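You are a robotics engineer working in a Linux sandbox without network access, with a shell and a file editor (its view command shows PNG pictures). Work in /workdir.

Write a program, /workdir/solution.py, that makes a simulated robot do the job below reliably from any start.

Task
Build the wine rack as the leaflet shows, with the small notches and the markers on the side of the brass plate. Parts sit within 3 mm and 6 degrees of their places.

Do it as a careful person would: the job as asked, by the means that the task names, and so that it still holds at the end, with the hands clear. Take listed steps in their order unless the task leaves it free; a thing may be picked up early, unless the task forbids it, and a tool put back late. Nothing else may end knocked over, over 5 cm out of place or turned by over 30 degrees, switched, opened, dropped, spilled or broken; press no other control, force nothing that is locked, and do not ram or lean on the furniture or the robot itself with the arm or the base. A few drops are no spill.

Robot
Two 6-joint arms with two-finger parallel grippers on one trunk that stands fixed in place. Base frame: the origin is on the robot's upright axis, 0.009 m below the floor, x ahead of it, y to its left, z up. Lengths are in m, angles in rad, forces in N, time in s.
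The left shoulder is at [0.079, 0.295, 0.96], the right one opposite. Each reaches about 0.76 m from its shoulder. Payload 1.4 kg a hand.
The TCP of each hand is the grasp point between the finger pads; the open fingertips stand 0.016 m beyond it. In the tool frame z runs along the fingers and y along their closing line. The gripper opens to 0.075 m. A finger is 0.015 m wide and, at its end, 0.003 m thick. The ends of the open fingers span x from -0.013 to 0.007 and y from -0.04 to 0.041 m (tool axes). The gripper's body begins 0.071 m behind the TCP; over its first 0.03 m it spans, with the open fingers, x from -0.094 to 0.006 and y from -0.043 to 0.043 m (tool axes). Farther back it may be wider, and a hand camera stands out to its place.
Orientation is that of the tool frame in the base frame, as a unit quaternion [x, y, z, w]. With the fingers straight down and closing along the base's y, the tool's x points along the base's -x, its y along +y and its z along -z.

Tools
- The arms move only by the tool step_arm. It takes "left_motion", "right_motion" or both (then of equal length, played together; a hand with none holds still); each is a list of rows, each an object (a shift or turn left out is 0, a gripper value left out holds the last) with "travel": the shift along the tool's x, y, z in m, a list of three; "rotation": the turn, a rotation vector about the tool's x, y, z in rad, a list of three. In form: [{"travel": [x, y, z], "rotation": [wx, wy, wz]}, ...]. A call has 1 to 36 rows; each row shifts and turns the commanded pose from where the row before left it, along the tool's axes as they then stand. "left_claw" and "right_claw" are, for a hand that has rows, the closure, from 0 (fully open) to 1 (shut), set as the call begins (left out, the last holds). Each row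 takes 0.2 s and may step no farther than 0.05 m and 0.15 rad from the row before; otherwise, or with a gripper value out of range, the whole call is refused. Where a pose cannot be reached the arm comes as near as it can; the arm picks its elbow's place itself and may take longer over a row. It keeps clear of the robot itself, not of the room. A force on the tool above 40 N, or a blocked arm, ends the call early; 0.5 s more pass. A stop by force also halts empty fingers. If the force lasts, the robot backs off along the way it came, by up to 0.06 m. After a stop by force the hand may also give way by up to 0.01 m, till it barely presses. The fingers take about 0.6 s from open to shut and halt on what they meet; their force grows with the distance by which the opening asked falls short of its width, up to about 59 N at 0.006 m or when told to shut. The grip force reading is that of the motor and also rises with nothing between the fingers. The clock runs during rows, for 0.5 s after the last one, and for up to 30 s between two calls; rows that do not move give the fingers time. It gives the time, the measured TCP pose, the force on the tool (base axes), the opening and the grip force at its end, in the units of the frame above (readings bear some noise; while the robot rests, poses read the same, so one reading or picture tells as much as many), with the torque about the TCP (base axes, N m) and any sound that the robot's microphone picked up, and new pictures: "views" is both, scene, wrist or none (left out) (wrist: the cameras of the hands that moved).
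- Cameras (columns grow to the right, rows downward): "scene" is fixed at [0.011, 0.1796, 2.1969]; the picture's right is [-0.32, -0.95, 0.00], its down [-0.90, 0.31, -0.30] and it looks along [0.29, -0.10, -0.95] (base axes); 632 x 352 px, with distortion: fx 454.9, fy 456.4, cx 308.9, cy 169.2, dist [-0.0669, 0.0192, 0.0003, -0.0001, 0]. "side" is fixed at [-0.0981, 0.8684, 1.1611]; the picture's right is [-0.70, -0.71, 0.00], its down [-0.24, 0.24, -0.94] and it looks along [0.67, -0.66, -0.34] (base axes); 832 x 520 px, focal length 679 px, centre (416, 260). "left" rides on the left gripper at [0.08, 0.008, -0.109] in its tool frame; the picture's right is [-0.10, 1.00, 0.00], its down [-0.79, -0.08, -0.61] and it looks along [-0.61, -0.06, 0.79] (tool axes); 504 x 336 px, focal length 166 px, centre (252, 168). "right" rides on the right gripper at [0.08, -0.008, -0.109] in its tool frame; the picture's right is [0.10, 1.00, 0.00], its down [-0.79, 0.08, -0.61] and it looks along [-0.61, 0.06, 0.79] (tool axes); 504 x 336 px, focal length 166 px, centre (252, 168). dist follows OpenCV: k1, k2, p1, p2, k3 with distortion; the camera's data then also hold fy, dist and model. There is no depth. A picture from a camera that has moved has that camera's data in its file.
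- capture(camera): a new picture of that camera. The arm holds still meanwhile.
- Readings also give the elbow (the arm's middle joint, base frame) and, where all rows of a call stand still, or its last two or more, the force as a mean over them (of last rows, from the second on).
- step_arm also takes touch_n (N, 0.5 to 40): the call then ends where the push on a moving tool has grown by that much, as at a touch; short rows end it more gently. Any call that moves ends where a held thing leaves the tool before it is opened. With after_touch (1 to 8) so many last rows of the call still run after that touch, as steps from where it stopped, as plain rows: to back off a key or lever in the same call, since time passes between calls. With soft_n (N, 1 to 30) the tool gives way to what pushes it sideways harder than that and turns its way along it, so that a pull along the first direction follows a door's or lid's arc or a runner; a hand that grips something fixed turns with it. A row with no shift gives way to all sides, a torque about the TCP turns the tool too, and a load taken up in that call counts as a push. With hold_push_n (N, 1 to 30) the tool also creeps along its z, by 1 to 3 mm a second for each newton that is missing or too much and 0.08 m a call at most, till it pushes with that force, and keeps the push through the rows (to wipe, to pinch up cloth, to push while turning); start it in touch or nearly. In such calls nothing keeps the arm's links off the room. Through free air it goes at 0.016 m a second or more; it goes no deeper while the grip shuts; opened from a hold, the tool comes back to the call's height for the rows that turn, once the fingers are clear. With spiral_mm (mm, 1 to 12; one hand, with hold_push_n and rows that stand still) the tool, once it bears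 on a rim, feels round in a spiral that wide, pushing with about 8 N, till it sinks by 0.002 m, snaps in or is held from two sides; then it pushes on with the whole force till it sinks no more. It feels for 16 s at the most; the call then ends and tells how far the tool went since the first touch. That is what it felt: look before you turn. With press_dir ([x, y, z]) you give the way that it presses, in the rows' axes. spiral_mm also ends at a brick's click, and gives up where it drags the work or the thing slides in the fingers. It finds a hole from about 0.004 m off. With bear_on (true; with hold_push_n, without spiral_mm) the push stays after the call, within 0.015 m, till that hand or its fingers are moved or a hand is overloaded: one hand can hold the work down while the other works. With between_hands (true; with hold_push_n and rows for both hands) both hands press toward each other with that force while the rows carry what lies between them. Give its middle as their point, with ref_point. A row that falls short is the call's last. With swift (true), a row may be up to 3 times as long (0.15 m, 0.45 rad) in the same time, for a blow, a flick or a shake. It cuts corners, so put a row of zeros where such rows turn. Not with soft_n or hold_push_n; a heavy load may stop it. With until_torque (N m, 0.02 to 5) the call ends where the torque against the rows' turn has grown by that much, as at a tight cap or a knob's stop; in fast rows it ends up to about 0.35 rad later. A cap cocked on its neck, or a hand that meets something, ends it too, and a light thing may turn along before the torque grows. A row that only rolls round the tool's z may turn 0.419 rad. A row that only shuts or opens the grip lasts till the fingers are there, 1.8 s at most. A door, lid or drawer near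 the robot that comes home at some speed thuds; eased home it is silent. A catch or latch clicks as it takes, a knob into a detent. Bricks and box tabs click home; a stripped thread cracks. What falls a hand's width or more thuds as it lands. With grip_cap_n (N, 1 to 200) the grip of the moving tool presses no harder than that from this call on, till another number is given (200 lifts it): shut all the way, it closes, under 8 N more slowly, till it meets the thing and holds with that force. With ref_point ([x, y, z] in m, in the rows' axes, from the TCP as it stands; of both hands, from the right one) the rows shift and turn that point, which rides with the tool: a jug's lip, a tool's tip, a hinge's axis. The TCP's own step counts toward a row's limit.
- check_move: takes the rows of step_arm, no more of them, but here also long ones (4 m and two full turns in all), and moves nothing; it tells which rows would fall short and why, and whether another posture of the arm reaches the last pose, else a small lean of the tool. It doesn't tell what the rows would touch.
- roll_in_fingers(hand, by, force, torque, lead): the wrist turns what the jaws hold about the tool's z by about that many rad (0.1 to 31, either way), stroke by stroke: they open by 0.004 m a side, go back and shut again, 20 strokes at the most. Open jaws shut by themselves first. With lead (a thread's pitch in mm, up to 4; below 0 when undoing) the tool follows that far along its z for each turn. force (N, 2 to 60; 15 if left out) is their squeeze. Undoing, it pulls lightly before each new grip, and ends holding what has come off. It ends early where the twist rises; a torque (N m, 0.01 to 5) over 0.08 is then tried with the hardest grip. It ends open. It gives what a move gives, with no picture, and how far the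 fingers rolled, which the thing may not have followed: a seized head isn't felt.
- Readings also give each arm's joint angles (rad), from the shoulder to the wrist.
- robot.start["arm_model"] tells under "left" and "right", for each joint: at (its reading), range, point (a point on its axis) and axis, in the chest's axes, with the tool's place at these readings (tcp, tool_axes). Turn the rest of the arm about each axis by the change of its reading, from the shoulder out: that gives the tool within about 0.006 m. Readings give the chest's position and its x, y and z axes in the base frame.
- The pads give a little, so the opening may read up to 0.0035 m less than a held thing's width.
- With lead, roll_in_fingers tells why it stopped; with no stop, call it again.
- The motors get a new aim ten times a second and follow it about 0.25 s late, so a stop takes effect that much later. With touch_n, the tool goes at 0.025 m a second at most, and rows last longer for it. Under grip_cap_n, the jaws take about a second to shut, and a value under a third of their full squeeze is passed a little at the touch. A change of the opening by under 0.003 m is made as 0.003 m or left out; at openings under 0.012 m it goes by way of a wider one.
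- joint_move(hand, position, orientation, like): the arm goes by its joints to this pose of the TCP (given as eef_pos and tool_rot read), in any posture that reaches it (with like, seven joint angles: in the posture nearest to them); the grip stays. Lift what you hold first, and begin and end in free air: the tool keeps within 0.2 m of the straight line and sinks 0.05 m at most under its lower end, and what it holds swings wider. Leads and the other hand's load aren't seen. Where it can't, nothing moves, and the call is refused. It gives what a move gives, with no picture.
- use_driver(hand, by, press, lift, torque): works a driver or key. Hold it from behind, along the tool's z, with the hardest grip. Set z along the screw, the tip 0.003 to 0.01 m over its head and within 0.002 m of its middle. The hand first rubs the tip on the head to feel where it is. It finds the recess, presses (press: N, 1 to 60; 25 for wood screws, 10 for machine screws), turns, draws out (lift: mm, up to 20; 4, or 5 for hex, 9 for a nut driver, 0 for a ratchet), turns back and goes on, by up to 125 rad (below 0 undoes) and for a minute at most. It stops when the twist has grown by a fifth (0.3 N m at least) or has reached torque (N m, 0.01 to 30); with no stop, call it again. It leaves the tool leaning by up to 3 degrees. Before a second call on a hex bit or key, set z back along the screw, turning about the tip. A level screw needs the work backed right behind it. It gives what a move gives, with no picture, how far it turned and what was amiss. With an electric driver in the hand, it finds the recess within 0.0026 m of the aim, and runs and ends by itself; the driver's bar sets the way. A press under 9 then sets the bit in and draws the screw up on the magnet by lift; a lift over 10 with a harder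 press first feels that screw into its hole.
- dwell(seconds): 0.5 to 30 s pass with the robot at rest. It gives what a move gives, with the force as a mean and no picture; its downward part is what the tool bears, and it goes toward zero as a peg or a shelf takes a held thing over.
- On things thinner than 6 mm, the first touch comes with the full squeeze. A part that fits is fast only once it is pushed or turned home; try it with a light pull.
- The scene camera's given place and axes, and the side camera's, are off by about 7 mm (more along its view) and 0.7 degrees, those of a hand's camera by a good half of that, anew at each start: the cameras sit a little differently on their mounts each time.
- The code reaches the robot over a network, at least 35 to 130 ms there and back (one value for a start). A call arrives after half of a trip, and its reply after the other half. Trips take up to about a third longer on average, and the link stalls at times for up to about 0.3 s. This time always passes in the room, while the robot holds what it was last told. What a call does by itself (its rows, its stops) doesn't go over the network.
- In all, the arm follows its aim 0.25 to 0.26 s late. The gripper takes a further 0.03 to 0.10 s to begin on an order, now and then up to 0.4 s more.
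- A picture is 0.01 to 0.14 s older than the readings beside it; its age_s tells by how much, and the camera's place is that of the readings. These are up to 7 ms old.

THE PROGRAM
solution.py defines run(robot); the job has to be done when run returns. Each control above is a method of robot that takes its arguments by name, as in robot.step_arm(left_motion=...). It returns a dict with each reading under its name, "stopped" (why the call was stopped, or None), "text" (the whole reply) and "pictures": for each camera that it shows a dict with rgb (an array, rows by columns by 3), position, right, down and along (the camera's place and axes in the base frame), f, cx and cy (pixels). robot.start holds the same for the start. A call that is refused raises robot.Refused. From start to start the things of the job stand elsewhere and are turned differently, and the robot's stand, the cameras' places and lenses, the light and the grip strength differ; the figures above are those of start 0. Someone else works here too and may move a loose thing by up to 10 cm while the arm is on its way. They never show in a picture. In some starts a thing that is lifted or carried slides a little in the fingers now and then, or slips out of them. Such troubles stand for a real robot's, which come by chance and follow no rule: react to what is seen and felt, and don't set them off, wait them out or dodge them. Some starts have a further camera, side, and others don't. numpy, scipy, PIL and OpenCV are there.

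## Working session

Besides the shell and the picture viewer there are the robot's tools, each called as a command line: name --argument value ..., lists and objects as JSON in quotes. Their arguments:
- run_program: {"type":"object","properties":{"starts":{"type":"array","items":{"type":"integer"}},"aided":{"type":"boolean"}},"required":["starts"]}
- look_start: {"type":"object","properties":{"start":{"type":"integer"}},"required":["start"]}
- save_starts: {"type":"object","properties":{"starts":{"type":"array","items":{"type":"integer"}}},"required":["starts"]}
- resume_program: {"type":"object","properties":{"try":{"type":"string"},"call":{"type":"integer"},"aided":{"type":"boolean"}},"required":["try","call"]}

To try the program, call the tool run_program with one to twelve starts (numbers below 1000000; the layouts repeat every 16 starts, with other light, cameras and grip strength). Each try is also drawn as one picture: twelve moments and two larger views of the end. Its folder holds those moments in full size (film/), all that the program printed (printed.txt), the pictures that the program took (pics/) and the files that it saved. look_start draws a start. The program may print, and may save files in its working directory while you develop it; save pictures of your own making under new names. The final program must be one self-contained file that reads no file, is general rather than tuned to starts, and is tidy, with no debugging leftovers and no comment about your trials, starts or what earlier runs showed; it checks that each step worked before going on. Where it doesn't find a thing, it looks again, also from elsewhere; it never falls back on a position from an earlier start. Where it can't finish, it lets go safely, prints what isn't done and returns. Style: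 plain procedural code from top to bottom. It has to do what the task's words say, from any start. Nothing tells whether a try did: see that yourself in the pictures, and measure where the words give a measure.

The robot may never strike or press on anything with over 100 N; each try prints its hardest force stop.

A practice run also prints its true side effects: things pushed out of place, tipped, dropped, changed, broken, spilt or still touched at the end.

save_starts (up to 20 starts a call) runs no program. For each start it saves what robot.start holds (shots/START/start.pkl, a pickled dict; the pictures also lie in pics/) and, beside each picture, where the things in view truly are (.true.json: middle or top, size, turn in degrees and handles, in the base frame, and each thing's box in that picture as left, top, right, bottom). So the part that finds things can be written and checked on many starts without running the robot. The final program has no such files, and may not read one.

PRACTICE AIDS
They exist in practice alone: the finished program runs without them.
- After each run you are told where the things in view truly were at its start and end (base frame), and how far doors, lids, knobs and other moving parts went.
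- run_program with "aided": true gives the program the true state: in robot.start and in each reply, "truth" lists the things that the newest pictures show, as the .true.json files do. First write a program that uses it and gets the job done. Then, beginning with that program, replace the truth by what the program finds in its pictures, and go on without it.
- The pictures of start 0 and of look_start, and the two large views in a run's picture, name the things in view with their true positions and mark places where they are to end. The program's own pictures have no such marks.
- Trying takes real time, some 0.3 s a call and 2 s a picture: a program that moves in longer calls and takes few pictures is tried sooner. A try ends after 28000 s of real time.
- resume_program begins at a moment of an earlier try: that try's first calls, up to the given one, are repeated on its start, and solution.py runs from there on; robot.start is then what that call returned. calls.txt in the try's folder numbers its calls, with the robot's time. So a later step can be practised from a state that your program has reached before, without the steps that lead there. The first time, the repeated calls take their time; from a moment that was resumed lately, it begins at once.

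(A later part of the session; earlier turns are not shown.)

View /workdir/v/a.png

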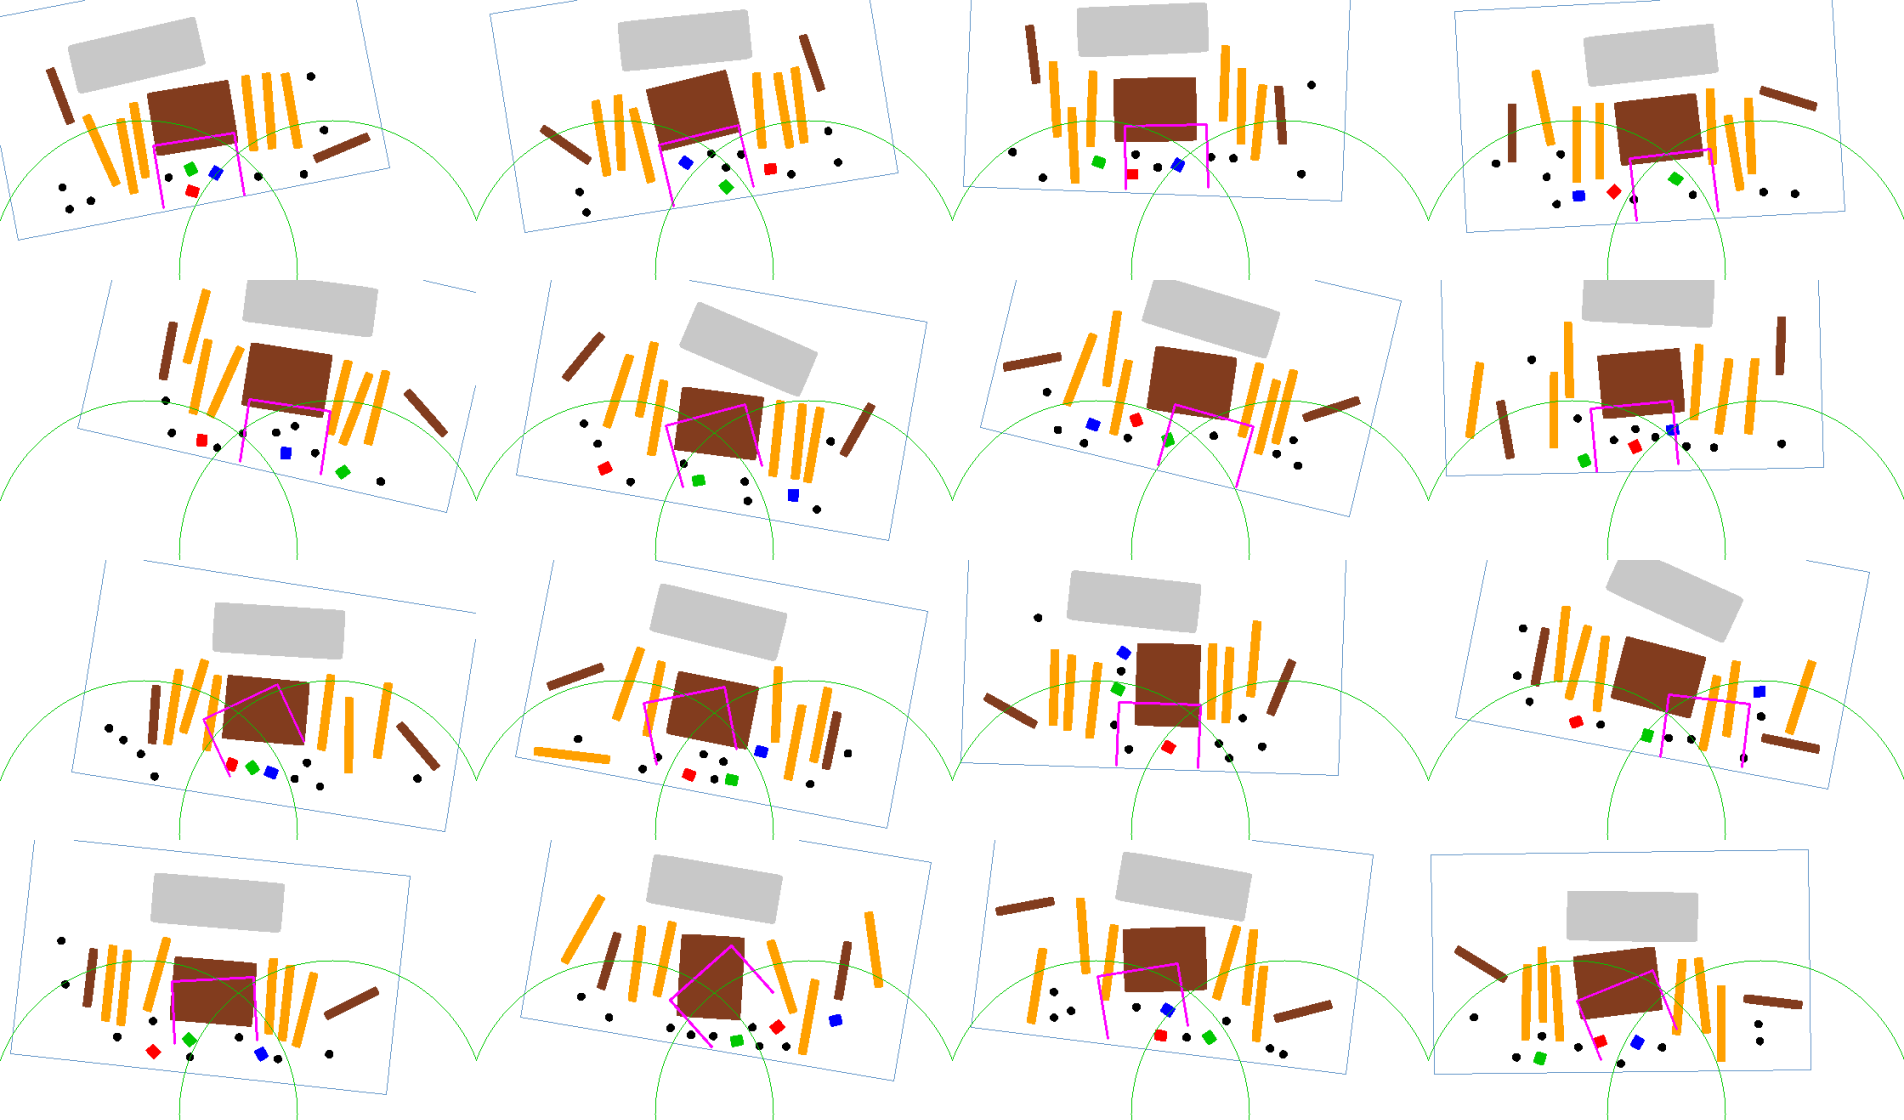

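```bash
cd /workdir && ls && wc -l src/*.py && cat src/a_core.py src/b_shapes.py
```

```text
ba0.pkl
ba0.py
ba1.py
ba12.pkl
ba15.pkl
ba5.pkl
build.py
dev
ed.py
exp_survey.py
g1.py
km.py
km2.py
lay.py
lib.py
mont.py
old
pics
runs
sh.py
shots
solution.py
src
start0
t_bias.py
t_col.py
t_geo.py
t_j.py
t_s2.py
t_site.py
t_survey.py
v
  155 src/a_core.py
  137 src/b_shapes.py
  161 src/c_estimate.py
  323 src/d_vision.py
  212 src/e_find.py
  285 src/f_plan.py
   26 src/z_debug.py
 1299 total
"""Builds the wine rack.

The program finds the parts by fitting their outlines to the pictures, and learns the errors of
the arms from the same fits. It slides the base to where both arms reach every peg, then mounts
the parts in the leaflet's order, looking before and after each grasp and each insertion.
Poses are 4 x 4 matrices; small motions are six numbers, a shift and then a rotation vector.
"""
from types import SimpleNamespace as Bag

import cv2
import numpy as np
from numpy.linalg import inv, norm
from scipy.linalg import block_diag
from scipy.spatial.transform import Rotation

world = Bag()

# ---------------------------------------------------------------- poses

X, Y, Z = np.eye(3)


def unit(v):
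    return v / (norm(v, axis=-1, keepdims=True) + 1e-12)


def pose(shift=(0, 0, 0), rotation=(0, 0, 0)):
    shift, rotation = np.broadcast_arrays(np.asarray(shift, float), np.asarray(rotation, float))
    result = np.zeros(shift.shape[:-1] + (4, 4))
    matrices = Rotation.from_rotvec(rotation.reshape(-1, 3).copy()).as_matrix()
    result[..., :3, :3] = matrices.reshape(shift.shape + (3,))
    result[..., :3, 3] = shift
    result[..., 3, 3] = 1
    return result


def turn(axis, angle):
    """Poses turned about the axis with that number."""
    i, j = (axis + 1) % 3, (axis + 2) % 3
    result = np.zeros(np.shape(angle) + (4, 4))
    result[..., axis, axis] = result[..., 3, 3] = 1
    result[..., i, i] = result[..., j, j] = np.cos(angle)
    result[..., j, i] = np.sin(angle)
    result[..., i, j] = -result[..., j, i]
    return result


def from_six(six):
    return pose(six[..., :3], six[..., 3:])


def to_six(frame):
    return np.concatenate([frame[..., :3, 3], Rotation.from_matrix(frame[..., :3, :3]).as_rotvec()], -1)


def carry(frame, points):
    """Points of a frame, or of many frames, in the outer axes."""
    return points @ np.swapaxes(frame[..., :3, :3], -1, -2) + frame[..., None, :3, 3]


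def raised(frame, height):
    return pose(np.multiply.outer(height, Z)) @ frame


def heading(frame):
    return np.arctan2(frame[..., 1, 0], frame[..., 0, 0])


def blend(first, last, shares):
    return first @ from_six(np.outer(shares, to_six(inv(first) @ last)))


def adjoint(frame):
    """Turns a small motion in a frame's own axes into one about the outer origin."""
    result = np.kron(np.eye(2), frame[:3, :3])
    result[:3, 3:] = np.cross(frame[:3, 3], frame[:3, :3].T).T
    return result


def lattice(*axes):
    return np.stack(np.meshgrid(*axes, indexing='ij'), -1).reshape(-1, len(axes)).astype(float)


# ---------------------------------------------------------------- the arms' kinematics

LINKS = pose([[0, 0, 0], [.02, 0, 0], [0, 0, .264], [.245, 0, .06], [0, 0, -.074], [0, 0, 0]])
AXES = (2, 1, 1, 1, 0, 2)
TOOL = pose([-.044, 0, -.1663], np.pi * Y)
LOWEST = np.array([-2.5, -1.5, -1.5, -3.08, -1.5, -2.03])
HIGHEST = np.array([2.5, 2., 1.45, -.06, 1.5, 2.03])
MASSES = ((1, 1.47, (0, 0, .13)), (2, .98, (.12, 0, .055)), (3, .47, (.05, 0, -.06)),
          (4, .4, (0, 0, -.003)), (5, .7, (-.003, 0, -.08)))
FRICTION_BAND = np.array([.005, .022, -.017, .013, .011, .012])
STIFFNESS = np.array([80, 80, 80, 10, 10, 10.])
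FULL_OPENING = .075


def chain(root, angles):
    """The frames of the six links and of the tool."""
    frames = [root]
    for joint, axis in enumerate(AXES):
        frames.append(frames[-1] @ LINKS[joint] @ turn(axis, angles[..., joint]))
    return frames[1:] + [frames[-1] @ TOOL]


def jacobian(frames, point):
    axes = np.array([frame[:3, axis] for frame, axis in zip(frames, AXES)])
    levers = point - np.array([frame[:3, 3] for frame in frames[:6]])
    return np.vstack([np.cross(axes, levers).T, axes.T])


def angles_for(root, tool):
    """Joint angles for tool poses, and by how much the arm stays short of full stretch."""
    wrist = inv(root) @ tool @ inv(TOOL)
    swing = np.arctan2(wrist[..., 1, 3], wrist[..., 0, 3])
    wrist = turn(2, -swing) @ wrist
    pitch = np.arctan2(wrist[..., 0, 2], wrist[..., 2, 2])
    bend = -np.arcsin(np.clip(wrist[..., 1, 2], -1, 1))
    roll = np.arctan2(wrist[..., 1, 0], wrist[..., 1, 1])
    out = wrist[..., 0, 3] - LINKS[1, 0, 3] - LINKS[4, 2, 3] * np.sin(pitch)
    up = wrist[..., 2, 3] - LINKS[4, 2, 3] * np.cos(pitch)
    upper, fore, span = norm(LINKS[2, :3, 3]), norm(LINKS[3, :3, 3]), np.hypot(out, up)
    fold = np.arccos(np.clip((span ** 2 - upper ** 2 - fore ** 2) / (2 * upper * fore), -1, 1))
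    shoulder = np.arctan2(out, up) - np.arctan2(fore * np.sin(fold), upper + fore * np.cos(fold))
    elbow = fold - np.arctan2(LINKS[3, 0, 3], LINKS[3, 2, 3])
    return np.stack([swing, shoulder, elbow, pitch - shoulder - elbow, bend, roll], -1), upper + fore - span


def weight_torques(angles):
    frames = chain(np.eye(4), angles)
    torques = np.zeros(6)
    for link, mass, middle in MASSES:
        torques[:link + 1] -= 9.8 * mass * jacobian(frames, carry(frames[link], np.array(middle))[0])[2, :link + 1]
    return torques


def motor_angles(arm, reply):
    """The motors' angles that agree best with the joint, tool and elbow readings."""
    read = np.array(reply[arm.name + '_joint angles'])[[0, 1, 3, 4, 5, 6]]
    angles = (read - np.pi / 2 * np.array([0, 0, 1, 1, 1, 0])) * [-arm.side, 1, 1, 1, arm.side, arm.side]
    frames = chain(arm.shoulder, angles)
    tip, elbow = frames[6][:3, 3], frames[2][:3, 3]
    twist = Rotation.from_quat(reply[arm.name + '_tool_rot']) * Rotation.from_matrix(frames[6][:3, :3].T)
    slopes = np.vstack([np.eye(6), jacobian(frames, tip), jacobian(frames, elbow)[:3] * [1, 1, 0, 0, 0, 0]])
    gaps = np.r_[np.zeros(6), reply[arm.name + '_eef_pos'] - tip, twist.as_rotvec(), reply[arm.name + '_elbow'] - elbow]
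    noise = np.repeat([6e-4, 6e-4, 1.5e-4, 1e-3, 2e-4], 3)
    return angles + np.linalg.lstsq(slopes / noise[:, None], gaps / noise, rcond=None)[0]


def posture(arm, bearing, reach, height, tilt, bend=0, roll=0):
    """Joint angles for a tool pose given about the shoulder, in degrees, mirrored for the right arm."""
    bearing, bend, roll = arm.side * np.radians([bearing, bend, roll])
    tool = (turn(2, bearing) @ pose([reach, 0, height]) @ turn(1, -np.radians(tilt))
            @ turn(0, bend) @ turn(2, roll) @ turn(1, np.pi))
    return angles_for(np.eye(4), tool)[0]


# ---------------------------------------------------------------- shapes of the things and of the robot

OTHER, TABLE, OAK, DOWEL, WALNUT, BLACK, RED, GREEN, BLUE, PAPER = range(10)
MARKERS = {'red marker': RED, 'green marker': GREEN, 'blue marker': BLUE}
RAILS = {'neck rail': (.0167, .012), 'bottle rail': (.04, .02)}
PEG_X, PEG_Y, PEG_RADIUS, PEG_HEIGHT = .108, .08, .006, .014
BASE_HEIGHT, RAIL_HEIGHT, POST_HEIGHT, BAR_HEIGHT, MARKER_HEIGHT, MARKER_ROOF = .022, .04, .058, .018, .029, .004
EDGE_STEP = .003
CORNERS = lattice((-1, 1), (-1, 1), (0,))
BOX_FACES = np.vstack([np.eye(3), -np.eye(3)])


def new_shape():
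    """Convex solids hide things, edges and tubes are matched to pictures, blocks are kept clear of."""
    return Bag(solids=[], edges=[], tubes=[], blocks=[])


def add_edge(shape, start, end, face, other_face, colour, step):
    count = max(1, round(norm(end - start) / step))
    for share in (np.arange(count) + .5) / count:
        shape.edges.append(np.r_[start + share * (end - start), (end - start) / count, face, other_face, colour])


def add_prism(shape, profile, half_width, colour, step=EDGE_STEP):
    """A body with a flat foot, from its anticlockwise profile in x and z."""
    points = np.insert(np.array(profile, float), 1, 0, axis=1)
    following = np.roll(points, -1, 0)
    faces = np.cross(Y, unit(following - points))
    for start, end, face, last_face in zip(points, following, faces, np.roll(faces, 1, 0)):
        for side in (-Y, Y):
            add_edge(shape, start + half_width * side, end + half_width * side, face, side, colour, step)
        if face @ last_face < .85:
            add_edge(shape, start - half_width * Y, start + half_width * Y, face, last_face, colour, step)
        if face[2] > .01:
            limits = np.array([start[0], -end[0], half_width, half_width, 0, face @ start])
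            shape.solids.append((np.array([X, -X, Y, -Y, -Z, face]), limits, colour))


def add_beam(shape, length, width, height, colour, top=()):
    foot = .0009
    add_prism(shape, [(-length / 2, foot), (length / 2, foot), (length / 2, height), *top, (-length / 2, height)],
              width / 2, colour)
    shape.blocks.append((pose(height / 2 * Z), (length / 2, width / 2, height / 2, 0)))


def add_tube(shape, foot, height, radius, chamfer, colour):
    count = 16 if chamfer else 24
    out = turn(2, np.arange(count) * 2 * np.pi / count)[:, :3, 0]
    up, slope, rim = np.tile(Z, (count, 1)), unit(out + Z), foot + (height - chamfer) * Z
    rings = [(foot, radius, out, -up), (rim, radius, out, slope if chamfer else up)]
    if chamfer:
        rings.append((foot + height * Z, radius - chamfer, slope, up))
    for middle, size, face, other_face in rings:
        along = np.cross(Z, out) * 2 * np.pi * size / count
        shape.edges += list(np.c_[middle + size * out, along, face, other_face, np.full(count, colour)])
    limits = np.r_[out @ foot + radius * np.cos(np.pi / count), slope @ rim + radius / 2 ** .5, foot[2] + height, -foot[2]]
    shape.solids.append((np.vstack([out, slope, Z, -Z]), limits, colour))
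    for level in np.arange(EDGE_STEP / 2, height - chamfer, EDGE_STEP):
        shape.tubes.append(np.r_[foot + level * Z, radius, colour])
    shape.blocks.append((pose(foot + height / 2 * Z), (0, 0, height / 2, radius)))


def make_shape(kind):
    shape, pegs = new_shape(), []
    if kind == 'base':
        add_beam(shape, .2587, .1987, BASE_HEIGHT - .0006, WALNUT)
        pegs = CORNERS * [PEG_X, PEG_Y, 0] + BASE_HEIGHT * Z
    elif kind in RAILS:
        radius, depth = RAILS[kind]
        arc = np.linspace(1, -1, 11) * np.arccos(1 - depth / radius)
        notches = [(middle + radius * np.sin(angle), RAIL_HEIGHT - depth + radius * (1 - np.cos(angle)))
                   for middle in (.046, -.046) for angle in arc]
        add_beam(shape, .24, .024, RAIL_HEIGHT, OAK, notches)
        pegs = lattice((-PEG_X, PEG_X), (0,), (RAIL_HEIGHT,))
    elif kind == 'post':
        add_tube(shape, 0 * Z, POST_HEIGHT, .0119, 0, BLACK)
        pegs = [POST_HEIGHT * Z]
    elif kind == 'top bar':
        add_beam(shape, .184, .024, BAR_HEIGHT, WALNUT)
    elif kind in MARKERS:
        add_beam(shape, .0356, .0305, MARKER_HEIGHT, MARKERS[kind])
        shape.edges = [edge for edge in shape.edges if edge[2] > .001 or edge[4] == 0]
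        walls = [(.0152, -.0122, 0), (-.0122, .0152, 0), (.0152, .0152, MARKER_ROOF - MARKER_HEIGHT)]
        shape.solids = [(BOX_FACES, np.array([.0178, left, MARKER_HEIGHT, .0178, right, foot]), MARKERS[kind])
                        for left, right, foot in walls]
    else:
        add_prism(shape, [(-.077, .003), (.077, .26), (.074, .265)], .206, PAPER, .015)
        shape.blocks = [(pose(.133 * Z, .535 * Y), (.003, .21, .156, 0)), (pose(), (.09, .21, .003, 0))]
    for peg in pegs:
        add_tube(shape, peg, PEG_HEIGHT, PEG_RADIUS, .0013, DOWEL)
    shape.edges, shape.tubes = np.array(shape.edges), np.reshape(shape.tubes, (-1, 5))
    shape.low, shape.high = shape.edges[:, :3].min(0) * [1, 1, 0], shape.edges[:, :3].max(0)
    shape.middle, shape.colour = (shape.low + shape.high) / 2, shape.solids[0][2]
    points = world.random.uniform(shape.low, shape.high, (400, 3))
    within = [(points @ faces.T < limits).all(1) for faces, limits, colour in shape.solids if colour == shape.colour]
    shape.inside = points[np.any(within, 0)][:60]
    if kind == 'leaflet':
        shape.inside = shape.middle + .94 * (shape.edges[::3, :3] - shape.middle)
    shape.balls = np.vstack([shape.edges[::4, :4] * [1, 1, 1, 0], shape.tubes[4:-4:4, :4]])
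    return shape


def strut(start, end, radius, count):
    return np.c_[np.linspace(start, end, count), np.broadcast_to(radius, count)]


FINGER = [np.vstack([strut((.003, .0015, .0145), (.0015, .005, -.012), np.linspace(.002, .005, 5), 5),
                     strut((-.008, .0015, .0145), (-.03, .005, -.012), np.linspace(.002, .005, 5), 5),
                     strut((-.001, .008, -.023), (-.005, .0115, -.05), np.linspace(.008, .012, 3), 3),
                     strut((-.04, .008, -.023), (-.058, .0115, -.05), np.linspace(.008, .012, 3), 3),
                     strut((-.01, .004, -.005), (-.03, .0115, -.05), np.linspace(.004, .012, 4), 4)]),
          strut((-.005, .0115, -.062), (-.083, .0115, -.064), .013, 4)]
HAND = [lattice(np.linspace(-.08, -.006, 4), np.linspace(-.033, .033, 4), (-.076,), (.016,)),
        strut((-.044, 0, -.11), (-.044, 0, -.19), .033, 3),
        np.vstack([strut((0, 0, -.125), (.06, 0, -.125), .008, 4), (.089, 0, -.121, .024)])]
LIMBS = [(1, strut((0, 0, 0), (0, 0, .264), .05, 4)), (2, strut((.03, 0, .055), (.245, 0, .06), .04, 5)),
         (3, strut((.065, 0, -.074), (.03, 0, -.02), .04, 2))]
SHELF = (pose([0, 0, .833]), (.155, .44, .035, 0))
TRUNK = [strut((-.02, -.08, 1.52), (-.02, .08, 1.52), .11, 3), strut((-.05, 0, .87), (-.05, 0, 1.5), .05, 5),
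         lattice((-.155, 0, .1, .155), np.linspace(-.44, .44, 9), (.8, .866), (.012,))]


def hand_balls(opening):
    """Balls, as centre and radius in the tool's axes, for each convex piece of the hand."""
    return [(piece + [0, opening / 2, 0, 0]) * [1, side, 1, 1] for side in (1, -1) for piece in FINGER] + HAND


def carry_balls(frame, balls):
    centres = carry(frame, balls[:, :3])
    return np.concatenate([centres, np.broadcast_to(balls[:, 3:], centres.shape[:-1] + (1,))], -1)


def arm_balls(frames, opening):
    return ([carry_balls(frames[link], piece) for link, piece in LIMBS]
            + [carry_balls(frames[6], piece) for piece in hand_balls(opening)])
```

```bash
cd /workdir && cat src/c_estimate.py src/d_vision.py
```

```text
# ---------------------------------------------------------------- what is known, and how well
#
# One Kalman filter holds all poses. Each node has a pose in its parent's axes and six numbers of
# error. An arm has its joints' offsets, their give under weight and their passing play instead.

ARM_SPREAD = np.array([[.008, .008, .008, .055, .035, .045], [1e-5, .0005, .0005, .003, .003, .001],
                       [.003, .002, .002, .003, .003, .003]])
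ARM_GIVE = [0, .0008, .0001, .008, .004, 0]
KINDS = (['base', 'leaflet'] + 3 * ['neck rail'] + 3 * ['bottle rail'] + 2 * ['top bar'] + 8 * ['post']
         + list(MARKERS))


def add_node(parent, local, spread, **more):
    start = sum(len(node.spread) for node in world.nodes)
    node = Bag(parent=parent, local=local, spread=np.ravel(spread), span=slice(start, start + np.size(spread)), **more)
    world.nodes.append(node)
    return node


def camera_pose(picture):
    axes = np.array([picture['right'], picture['down'], picture['along']]).T
    return pose(picture['position'], Rotation.from_matrix(axes).as_rotvec())


def set_up(robot):
    vars(world).clear()
    vars(world).update(robot=robot, random=np.random.default_rng(0), nodes=[], arms=[], cameras={})
    pictures = robot.start['pictures']
    world.table = add_node(None, pose(.74 * Z), [.03, .03, .015, 0, 0, .02], edge=None)
    world.cameras['scene'] = add_node(None, camera_pose(pictures['scene']), [.007, .007, .015, .012, .012, .012])
    for name, side in (('left', 1), ('right', -1)):
        shoulder = pose([.06, .3 * side, .96])
        root = add_node(None, shoulder @ turn(1, -.015), [.005, .003, .003, .006, .008, .002])
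        arm = add_node(root, np.array([np.zeros(6), ARM_GIVE, np.zeros(6)]), ARM_SPREAD,
                       name=name, side=side, shoulder=shoulder, opening=FULL_OPENING)
        arm.angles = motor_angles(arm, robot.start)
        arm.command = chain(shoulder, arm.angles)[6]
        world.arms.append(arm)
        world.cameras[name] = add_node(arm, inv(arm.command) @ camera_pose(pictures[name]), [.0035] * 3 + [.006] * 3)
    world.shapes = {kind: make_shape(kind) for kind in dict.fromkeys(KINDS)}
    world.things = [add_node(world.table, pose(), np.zeros(6), kind=kind, shape=world.shapes[kind], found=False,
                             slot=None) for kind in KINDS]
    world.base, world.parts = world.things[0], world.things[2:]
    world.slots, world.reserved = rack_slots(), blocks_of([])
    forget_certainty()


def forget_certainty():
    spread = np.diag(np.concatenate([node.spread for node in world.nodes]))
    for arm in world.arms:
        spread[arm.parent.span.start, arm.span.start + 3] = .24 * ARM_SPREAD[0, 3]  # the wrist errs about the TCP
    world.covariance = spread @ spread.T


def is_arm(node):
    return any(node is arm for arm in world.arms)


def angle_errors(arm, angles):
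    return arm.local[0] + arm.local[1] * weight_torques(angles) + arm.local[2]


def true_angles(arm):
    return arm.angles + angle_errors(arm, arm.angles)


def link_frames(arm):
    return chain(arm.parent.local, true_angles(arm))


def where(node):
    if node is None:
        return np.eye(4)
    return link_frames(node)[6] if is_arm(node) else where(node.parent) @ node.local


def slopes_of(node):
    """How the filter's errors move a node, as a small motion about the origin."""
    if node is None:
        return np.zeros((6, len(world.covariance)))
    slopes = slopes_of(node.parent)
    if is_arm(node):
        joints = jacobian(link_frames(node), np.zeros(3))
        slopes[:, node.span] = np.hstack([joints, joints * weight_torques(node.angles), joints])
    else:
        slopes[:, node.span] = adjoint(where(node))
    return slopes


def correct(errors):
    for node in world.nodes:
        error = errors[node.span]
        node.local = node.local + error.reshape(3, 6) if is_arm(node) else node.local @ from_six(error)


def take_readings(reply):
    for arm in world.arms:
        angles = motor_angles(arm, reply)
        moved = norm(angles - arm.angles)
        arm.angles, arm.opening = angles, reply[arm.name + '_width']
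        kept = (.85 if moved > .002 else .98) * np.exp(-moved / .4)
        play = slice(arm.span.stop - 6, arm.span.stop)
        arm.local = arm.local * [[1], [1], [kept]]
        world.covariance[play] *= kept
        world.covariance[:, play] *= kept
        world.covariance[play, play] += (1 - kept ** 2) * np.diag(ARM_SPREAD[2] ** 2)


def attach(thing, parent):
    """From now on the thing moves with another parent."""
    change = np.eye(len(world.covariance))
    change[thing.span] = inv(adjoint(where(thing))) @ (slopes_of(thing) - slopes_of(parent))
    world.covariance = change @ world.covariance @ change.T
    thing.local, thing.parent = inv(where(parent)) @ where(thing), parent


def in_own_axes(thing, frame, spread):
    """The covariance of motions that have this spread in the axes of a frame."""
    slopes = adjoint(inv(where(thing)) @ frame) * spread
    return slopes @ slopes.T


def disturbance(thing):
    """The covariance of a knock or a slide, for a thing on the table, on the rack or in a hand."""
    if is_arm(thing.parent):
        return in_own_axes(thing, where(thing.parent), [.004, .0005, .004, .01, .1, .01])
    if thing.parent is world.base:
        slide = .005 if thing.kind in MARKERS else .001
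        return np.diag(np.square([slide, .001, .003, .02, .03, .005]))
    spin = .004 / max(.015, thing.shape.high[0])
    return in_own_axes(thing, pose(where(thing)[:3, 3]), [.005, .005, .0001, .001, .001, spin])


def loosen(thing, share=1):
    world.covariance[thing.span, thing.span] += share ** 2 * disturbance(thing)


def assume(thing, parent, frame, share):
    """Forgets where a thing was and puts it at a pose, within a share of a disturbance."""
    thing.parent, thing.local, thing.found = parent, inv(where(parent)) @ frame, True
    world.covariance[thing.span] = world.covariance[:, thing.span] = 0
    loosen(thing, share)


def constrain(thing, wanted, frame, spread):
    """Takes in that a thing has the wanted pose on its parent, within a spread in the axes of a frame."""
    noise = in_own_axes(thing, frame, spread)
    gain = world.covariance[:, thing.span] @ inv(world.covariance[thing.span, thing.span] + noise)
    gap = adjoint(inv(where(thing)) @ frame) @ to_six(inv(frame) @ wanted @ inv(where(thing)) @ frame)
    world.covariance = world.covariance - gain @ world.covariance[thing.span]
    correct(gain @ gap)


def found_things():
    return [thing for thing in world.things if thing.found]


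def held_by(arm):
    return next((thing for thing in found_things() if thing.parent is arm), None)


# ---------------------------------------------------------------- pictures

# Colour, mean and spread of (red/green, blue/green, brightness) as logarithms against the table's,
# correlation of the first two, weight.
COLOURS = [(TABLE, (0, 0, 0), (.035, .032, .3), -.7, 1), (TABLE, (.03, -.03, -.7), (.05, .05, .3), -.7, .15),
           (OAK, (.43, -.56, -.2), (.06, .1, .45), -.8, 1), (DOWEL, (.33, -.43, .2), (.06, .1, .4), -.87, 1),
           (WALNUT, (.45, -.32, -.45), (.07, .06, .3), -.8, 1), (BLACK, (.16, -.12, -1.1), (.065, .06, .27), -.7, 1),
           (RED, (1, -.04, -.3), (.3, .05, .35), .7, 1), (RED, (.4, -.11, .45), (.15, .04, .25), 0, .2),
           (GREEN, (-.19, -.53, -.1), (.09, .13, .35), .85, 1), (BLUE, (-.17, .24, -.3), (.07, .06, .35), -.85, 1),
           (PAPER, (.19, -.21, .55), (.05, .05, .2), -.7, 1)]


def tints(image):
    logs = np.log(image + 8)
    return np.dstack([logs[..., 0] - logs[..., 1], logs[..., 2] - logs[..., 1], logs.mean(2)])


def make_view(name, picture):
    image, focal = picture['rgb'], picture['f']
    centre = np.array([picture['cx'], picture['cy']]) - .5
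    if 'dist' in picture:
        lens, ideal = (np.array([[focal, 0, centre[0]], [0, down, centre[1]], [0, 0, 1]])
                       for down in (picture['fy'], focal))
        image = cv2.undistort(image, lens, np.array(picture['dist'], float), None, ideal)
    camera = world.cameras[name]
    image = image.astype(np.float32)
    return Bag(camera=camera, frame=where(camera), image=image, light=(image / 100) ** 2.2, focal=focal,
               centre=centre, size=np.array(image.shape[1::-1]), colours=None)


def project(view, points):
    local = (points - view.frame[:3, 3]) @ view.frame[:3, :3]
    return local[..., :2] / np.maximum(local[..., 2:], 1e-4) * view.focal + view.centre


def pixel_index(view, pixels):
    """Rows and columns; what lies outside lands on the picture's rim, which counts as hidden."""
    return tuple(np.clip(pixels[..., axis] + .5, 0, view.size[axis] - 1).astype(int) for axis in (1, 0))


def balance_colours(views):
    """Learns how each camera shows the table, the bluest large surface in front of the robot."""
    spots = lattice(np.arange(.33, .7, .01), np.arange(-.4, .4, .01), (table_height(),))
    for camera in world.cameras.values():
        samples = []
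        for view in views:
            if view.camera is camera:
                pixels = project(view, spots)
                pixels = pixels[((pixels > 0) & (pixels < view.size)).all(1)]
                samples.append(tints(cv2.blur(view.image, (3, 3)))[pixel_index(view, pixels)])
        samples = np.vstack(samples)
        samples = samples[samples[:, 2] > np.percentile(samples[:, 2], 80) - .7]
        warmth = samples[:, 0] - samples[:, 1]
        camera.table_tint = np.median(samples[warmth < np.percentile(warmth, 8) + .1], 0)


def colour_chances(view):
    tint = tints(cv2.GaussianBlur(view.image, (0, 0), .5)) - view.camera.table_tint
    chances = np.zeros((PAPER + 1,) + tint.shape[:2], np.float32)
    chances[OTHER] = 3
    for colour, mean, spread, link, weight in COLOURS:
        red, blue, light = ((tint[..., i] - mean[i]) / spread[i] for i in range(3))
        distance = (red * red + blue * blue - 2 * link * red * blue) / (1 - link ** 2) + light * light
        chances[colour] += weight / np.prod(spread) / (1 - link ** 2) ** .5 * cv2.pow(1 + distance / 7, -5)
    chances /= chances.sum(0)
    chances[OAK], chances[DOWEL] = chances[OAK] + .7 * chances[DOWEL], chances[DOWEL] + .6 * chances[OAK]
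    return chances


def cover(view, mask, balls):
    """Paints the hull of some balls into a mask."""
    points = (balls[:, None, :3] + balls[:, None, 3:] * unit(lattice(*3 * [(-1, 0, 1)]))).reshape(-1, 3)
    points = points[(points - view.frame[:3, 3]) @ view.frame[:3, 2] > .015]
    if len(points):
        cv2.fillConvexPoly(mask, cv2.convexHull(np.round(project(view, points)).astype(np.int32)), 1)


def hidden_by_robot(view):
    mask = np.zeros(view.image.shape[:2], np.uint8)
    for piece in TRUNK:
        cover(view, mask, piece)
    for arm in world.arms:
        pieces = arm_balls(link_frames(arm), arm.opening)
        for piece in pieces[:-1] if view.camera.parent is arm else pieces:
            cover(view, mask, piece)
    mask[[0, -1]] = mask[:, [0, -1]] = 1
    return cv2.dilate(mask, np.ones((7, 7), np.uint8)) > 0


def table_height():
    return world.table.local[2, 3]


# ---------------------------------------------------------------- fitting outlines to a picture

def entry(faces, limits, origin, rays):
    """How far along each ray a convex solid begins."""
    slopes = faces @ rays.T + 1e-12
    crossings = (limits - faces @ origin)[:, None] / slopes
    enters, leaves = np.where(slopes < 0, crossings, 0).max(0), np.where(slopes > 0, crossings, np.inf).min(0)
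    return np.where(enters < leaves, enters, np.inf)


def cast(things, origin, rays):
    """How far along each ray the first thing lies, and its colour."""
    depths, colours = np.full(len(rays), np.inf), np.full(len(rays), OTHER)
    for thing in things:
        back = inv(where(thing))
        start, local = carry(back, origin)[0], rays @ back[:3, :3].T
        near = np.flatnonzero(entry(BOX_FACES, np.r_[thing.shape.high, -thing.shape.low] + 1e-4, start, local) < depths)
        for faces, limits, colour in thing.shape.solids if len(near) else ():
            depth = entry(faces, limits, start, local[near])
            first = depth < depths[near]
            depths[near[first]], colours[near[first]] = depth[first], colour
    return depths, colours


def edges_from(thing, eye):
    """Point, step, two face normals and colour of each piece of edge, with the sides of tubes as seen."""
    frame, tubes, edges = where(thing), thing.shape.tubes, [thing.shape.edges]
    toward = (carry(inv(frame), eye) - tubes[:, :3])[:, :2]
    for side in (-1, 1):
        angle = np.arctan2(*toward.T[::-1]) + side * np.arccos(np.minimum(tubes[:, 3] / norm(toward, axis=1), 1))
        out, before, after = (turn(2, angle + step)[:, :3, 0] for step in (0, -.1, .1))
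        edges.append(np.c_[tubes[:, :3] + tubes[:, 3:4] * out, 0 * out + EDGE_STEP * Z, before, after, tubes[:, 4]])
    edges = np.vstack(edges)
    vectors = edges[:, :12].reshape(-1, 4, 3) @ frame[:3, :3].T
    vectors[:, 0] += frame[:3, 3]
    return vectors, edges[:, 12].astype(int)


def outline(view, things):
    """The pieces of edge that a view should show."""
    eye = view.frame[:3, 3]
    edges, colours = zip(*[edges_from(thing, eye) for thing in things])
    owners = np.repeat(np.arange(len(things)), [len(colour) for colour in colours])
    edges, colours = np.concatenate(edges), np.concatenate(colours)
    facing = ((eye - edges[:, :1]) * edges[:, 2:]).sum(2) > 0
    keep = np.flatnonzero(facing.any(1) & ~view.hidden[pixel_index(view, project(view, edges[:, 0]))])
    lifted = edges[keep, 0] + 3e-4 * (edges[keep, 2:] * facing[keep, :, None]).sum(1)
    keep = keep[cast(found_things(), eye, lifted - eye)[0] > .995]
    points, steps, outward = edges[keep, 0], edges[keep, 1], edges[keep, 2:].sum(1)
    pixels = project(view, points)
    along = project(view, points + steps / 2) - project(view, points - steps / 2)
    normals = unit(along[:, ::-1] * [1, -1])
    normals[((project(view, points + 1e-4 * outward) - pixels) * normals).sum(1) < 0] *= -1
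    beside = np.c_[(pixels + 1.5 * normals - view.centre) / view.focal, np.ones(len(keep))] @ view.frame[:3, :3].T
    rim = ~facing[keep].all(1) & (cast(found_things(), eye, beside)[1] != colours[keep])
    local = (points - eye) @ view.frame[:3, :3]
    pull = np.c_[normals, -(normals * local[:, :2]).sum(1) / local[:, 2]] @ view.frame[:3, :3].T
    pull *= view.focal / local[:, 2:]
    return Bag(points=points, pixels=pixels, normals=normals, weights=np.minimum(norm(along, axis=1) / 3, 1),
               colours=colours[keep], owners=owners[keep], rim=rim, slopes=np.c_[pull, np.cross(points, pull)])


def edge_candidates(view, lines):
    """Offsets along each normal at which the picture changes most, and how clear the changes are."""
    if not len(lines.pixels):
        return np.zeros((2, 0, 22))
    offsets = np.arange(-6.5, 6.6, .5)
    pixels = lines.pixels[:, None] + offsets[:, None] * lines.normals[:, None]
    profile = sum(cv2.remap(view.light, (pixels + side * lines.normals[:, None, ::-1] * [1, -1]).astype(np.float32),
                            None, cv2.INTER_CUBIC, borderMode=cv2.BORDER_REPLICATE) for side in (-1, 0, 1)) / 3
    change = norm(profile[:, 3:] - profile[:, :-3] + profile[:, 2:-1] - profile[:, 1:-2], axis=2) / 2
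    before, here, after = change[:, :-2], change[:, 1:-1], change[:, 2:]
    peak = (here > before) & (here >= after)
    places = offsets[2:-3] + .25 + .25 * peak * (before - after) / np.minimum(before - 2 * here + after, -1e-9)
    contrast = here / (abs(profile[:, 2:-3] + profile[:, 3:-2]).mean(2) / 2 + .02) ** .55
    return places, peak * contrast ** 2 / (contrast ** 2 + .25 ** 2)


def nearest_edges(candidates, expected, tolerance):
    gaps = candidates[0] - expected[:, None]
    votes = candidates[1] * np.exp(-.5 * (gaps / tolerance) ** 2)
    total = votes.sum(1)
    return expected + (votes * gaps).sum(1) / (total + 1e-9), total / (total + .15)


def rough_motion(view, lines, covariance):
    """The small motion of an outline that best lays it round patches of its colours."""
    picks = world.random.choice(len(lines.rim), min(300, 2 * lines.rim.sum()),
                                p=lines.weights * lines.rim / (lines.weights @ lines.rim))
    points, normals, colours = lines.points[picks], lines.normals[picks], lines.colours[picks]
    pivot = pose(points.mean(0))
    covariance = inv(adjoint(pivot)) @ covariance @ inv(adjoint(pivot)).T + 1e-10 * np.eye(6)
    used, colours = np.unique(colours, return_inverse=True)
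    motions = world.random.multivariate_normal(np.zeros(6), covariance, 2000)
    motions[0] = 0
    for blur in (4, 3, 2.5, 2, 1.5, 1.2, 1):
        chances = np.array([cv2.GaussianBlur(view.colours[colour], (0, 0), blur) * ~view.hidden for colour in used])
        pixels = project(view, carry(pivot @ from_six(motions) @ inv(pivot), points))
        inner, outer = (chances[(colours, *pixel_index(view, pixels + side * (blur + .5) * normals))] for side in (-1, 1))
        scores = (inner - .8 * outer).mean(1)
        scores = scores / max(scores.max(), .1) - .004 * (motions @ inv(covariance) * motions).sum(1)
        best = motions[np.argsort(-scores)[:25]]
        scatter = world.random.multivariate_normal(np.zeros(6), .35 * np.cov(best.T) + 1e-4 * covariance, 700)
        motions = np.vstack([best[0], best[world.random.integers(25, size=700)] + scatter])
    return adjoint(pivot) @ motions[0]


def rough_fit(view, things):
    """Brings what is too uncertain for the edge fit near its place, the whole scene first."""
    errors, covariance = np.zeros(len(world.covariance)), world.covariance
    standing = [thing for thing in things if not is_arm(thing.parent)]
    groups = [standing] + [[thing] + [child for child in things if child.parent is thing] for thing in things]
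    lines = outline(view, things)
    for number, group in enumerate(groups):
        members = [index for index, thing in enumerate(things) if any(thing is member for member in group)]
        chosen = Bag(**{name: values[np.isin(lines.owners, members)] for name, values in vars(lines).items()})
        if chosen.weights @ chosen.rim < (8 if number else 40):
            continue
        leader = group[0] if number else min((things[index] for index in np.unique(chosen.owners)), key=own_spread)
        slopes = slopes_of(leader) - slopes_of(view.camera)
        spread = slopes @ covariance @ slopes.T
        blurred = np.percentile((chosen.slopes @ spread * chosen.slopes).sum(1), 80) ** .5 > 1.5
        motion = rough_motion(view, chosen, 2 * spread) if blurred else np.zeros(6)
        sharpness = 8 * chosen.slopes.T @ chosen.slopes / len(chosen.slopes)
        gain = covariance @ slopes.T @ np.linalg.solve(np.eye(6) + sharpness @ spread, sharpness)
        covariance = covariance - gain @ slopes @ covariance
        if blurred:
            errors += gain @ motion
            correct(gain @ motion)
            view.frame = where(view.camera)
            lines = outline(view, things)
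    return errors


def own_spread(thing):
    return np.diag(world.covariance)[thing.span][:3].sum() ** .5


def edge_information(lines, chosen, offsets, trust):
    """What one thing's edges say on its motion, less what small flaws of the picture could explain."""
    normals, pixels = lines.normals[chosen], lines.pixels[chosen] - lines.pixels[chosen].mean(0)
    pixels = pixels / (pixels.std() * 1.4 + 1)
    flaws = .15 * np.c_[normals, normals * pixels[:, :1], normals * pixels[:, 1:], 1.5 * lines.rim[chosen]]
    columns = np.c_[lines.slopes[chosen], offsets[chosen], flaws]
    sums = columns.T * (trust * lines.weights)[chosen] / .35 ** 2 @ columns
    sums = sums[:7, :7] - sums[:7, 7:] @ np.linalg.solve(sums[7:, 7:] + np.eye(7), sums[7:, :7])
    return sums[:6, :6], sums[:6, 6]


def fine_fit(view, things, errors):
    """Updates the filter from the edges, and tells for each thing how much likelier it is that it moved."""
    for tolerances in ((2.5, 2, 1.5, 1.2), (1, .8, .7)):
        lines = outline(view, things)
        seen = np.unique(lines.owners)
        if not len(seen):
            return np.zeros(len(things))
        candidates, expected = edge_candidates(view, lines), np.zeros(len(lines.owners))
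        slopes = (np.array([slopes_of(things[index]) for index in seen]) - slopes_of(view.camera)).reshape(-1, len(errors))
        cross = world.covariance @ slopes.T
        for tolerance in tolerances:
            offsets, trust = nearest_edges(candidates, expected, tolerance)
            blocks, pulls = zip(*[edge_information(lines, lines.owners == index, offsets, trust) for index in seen])
            sharpness = block_diag(*blocks)
            damping = inv(np.eye(len(slopes)) + sharpness @ slopes @ cross)
            surprise = damping @ (np.concatenate(pulls) + sharpness @ slopes @ errors)
            step = cross @ surprise - errors
            expected = (lines.slopes * (slopes @ step).reshape(-1, 6)[np.searchsorted(seen, lines.owners)]).sum(1)
        correct(step)
        errors, view.frame = errors + step, where(view.camera)
    weight = damping @ sharpness
    covariance = world.covariance - cross @ weight @ cross.T
    world.covariance = (covariance + covariance.T) / 2
    odds = []
    for thing in things:
        own, knock = slopes[:, thing.span], disturbance(thing)
        widened = np.eye(6) + knock @ own.T @ weight @ own
        odds.append((surprise @ own @ np.linalg.solve(widened, knock @ own.T @ surprise)
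                     - np.linalg.slogdet(widened)[1]) / 2)
    return np.array(odds)


def judge(view, things):
    """Notes for each thing how much of its outline should show, and how well edges and colours bear it out."""
    lines = outline(view, things)
    signs = np.array([edge_presence(view, lines),
                      view.colours[(lines.colours, *pixel_index(view, lines.pixels - 2.5 * lines.normals))]])
    for index, thing in enumerate(things):
        weights = lines.weights * lines.rim * (lines.owners == index)
        thing.shown = weights.sum()
        thing.match, thing.tinted = signs @ weights / (thing.shown + 1e-9)
        thing.amiss = thing.shown > 10 and (thing.match < .42 or thing.match + thing.tinted < .8)


def edge_presence(view, lines):
    places, clarity = edge_candidates(view, lines)
    return (clarity * np.exp(-places ** 2 / 1.5)).max(1)


def observe(view):
    """Takes a view into the filter. Things that do not fit are taken as moved and sought nearby."""
    view.frame = where(view.camera)
    view.hidden = hidden_by_robot(view)
    if view.colours is None:
        view.colours = colour_chances(view)
    things = [thing for thing in found_things() if thing.kind != 'leaflet']
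    for thing in things:
        loosen(thing, .03)
    poses, covariance = [node.local for node in world.nodes], world.covariance
    doubts = np.zeros(len(things), int)
    for attempt in range(4):
        for node, local in zip(world.nodes, poses):
            node.local = local
        world.covariance, view.frame = covariance.copy(), where(view.camera)
        for thing, doubt in zip(things, doubts):
            loosen(thing, (0, 1, 3, 0)[doubt])
        fitted = [thing for thing, doubt in zip(things, doubts) if doubt < 3]
        if not fitted:
            break
        odds = np.zeros(len(things))
        odds[doubts < 3] = fine_fit(view, fitted, rough_fit(view, fitted))
        judge(view, things)
        moved = (doubts == 0) & (odds > max(8, odds.max() / 2))
        wrong = (moved | [thing.amiss for thing in things]) & (doubts < 3)
        debug_observe(view, things, attempt, odds, doubts, wrong)  #D
        if not wrong.any():
            break
        doubts += wrong
    view.from_table = inv(where(world.table)) @ view.frame
```

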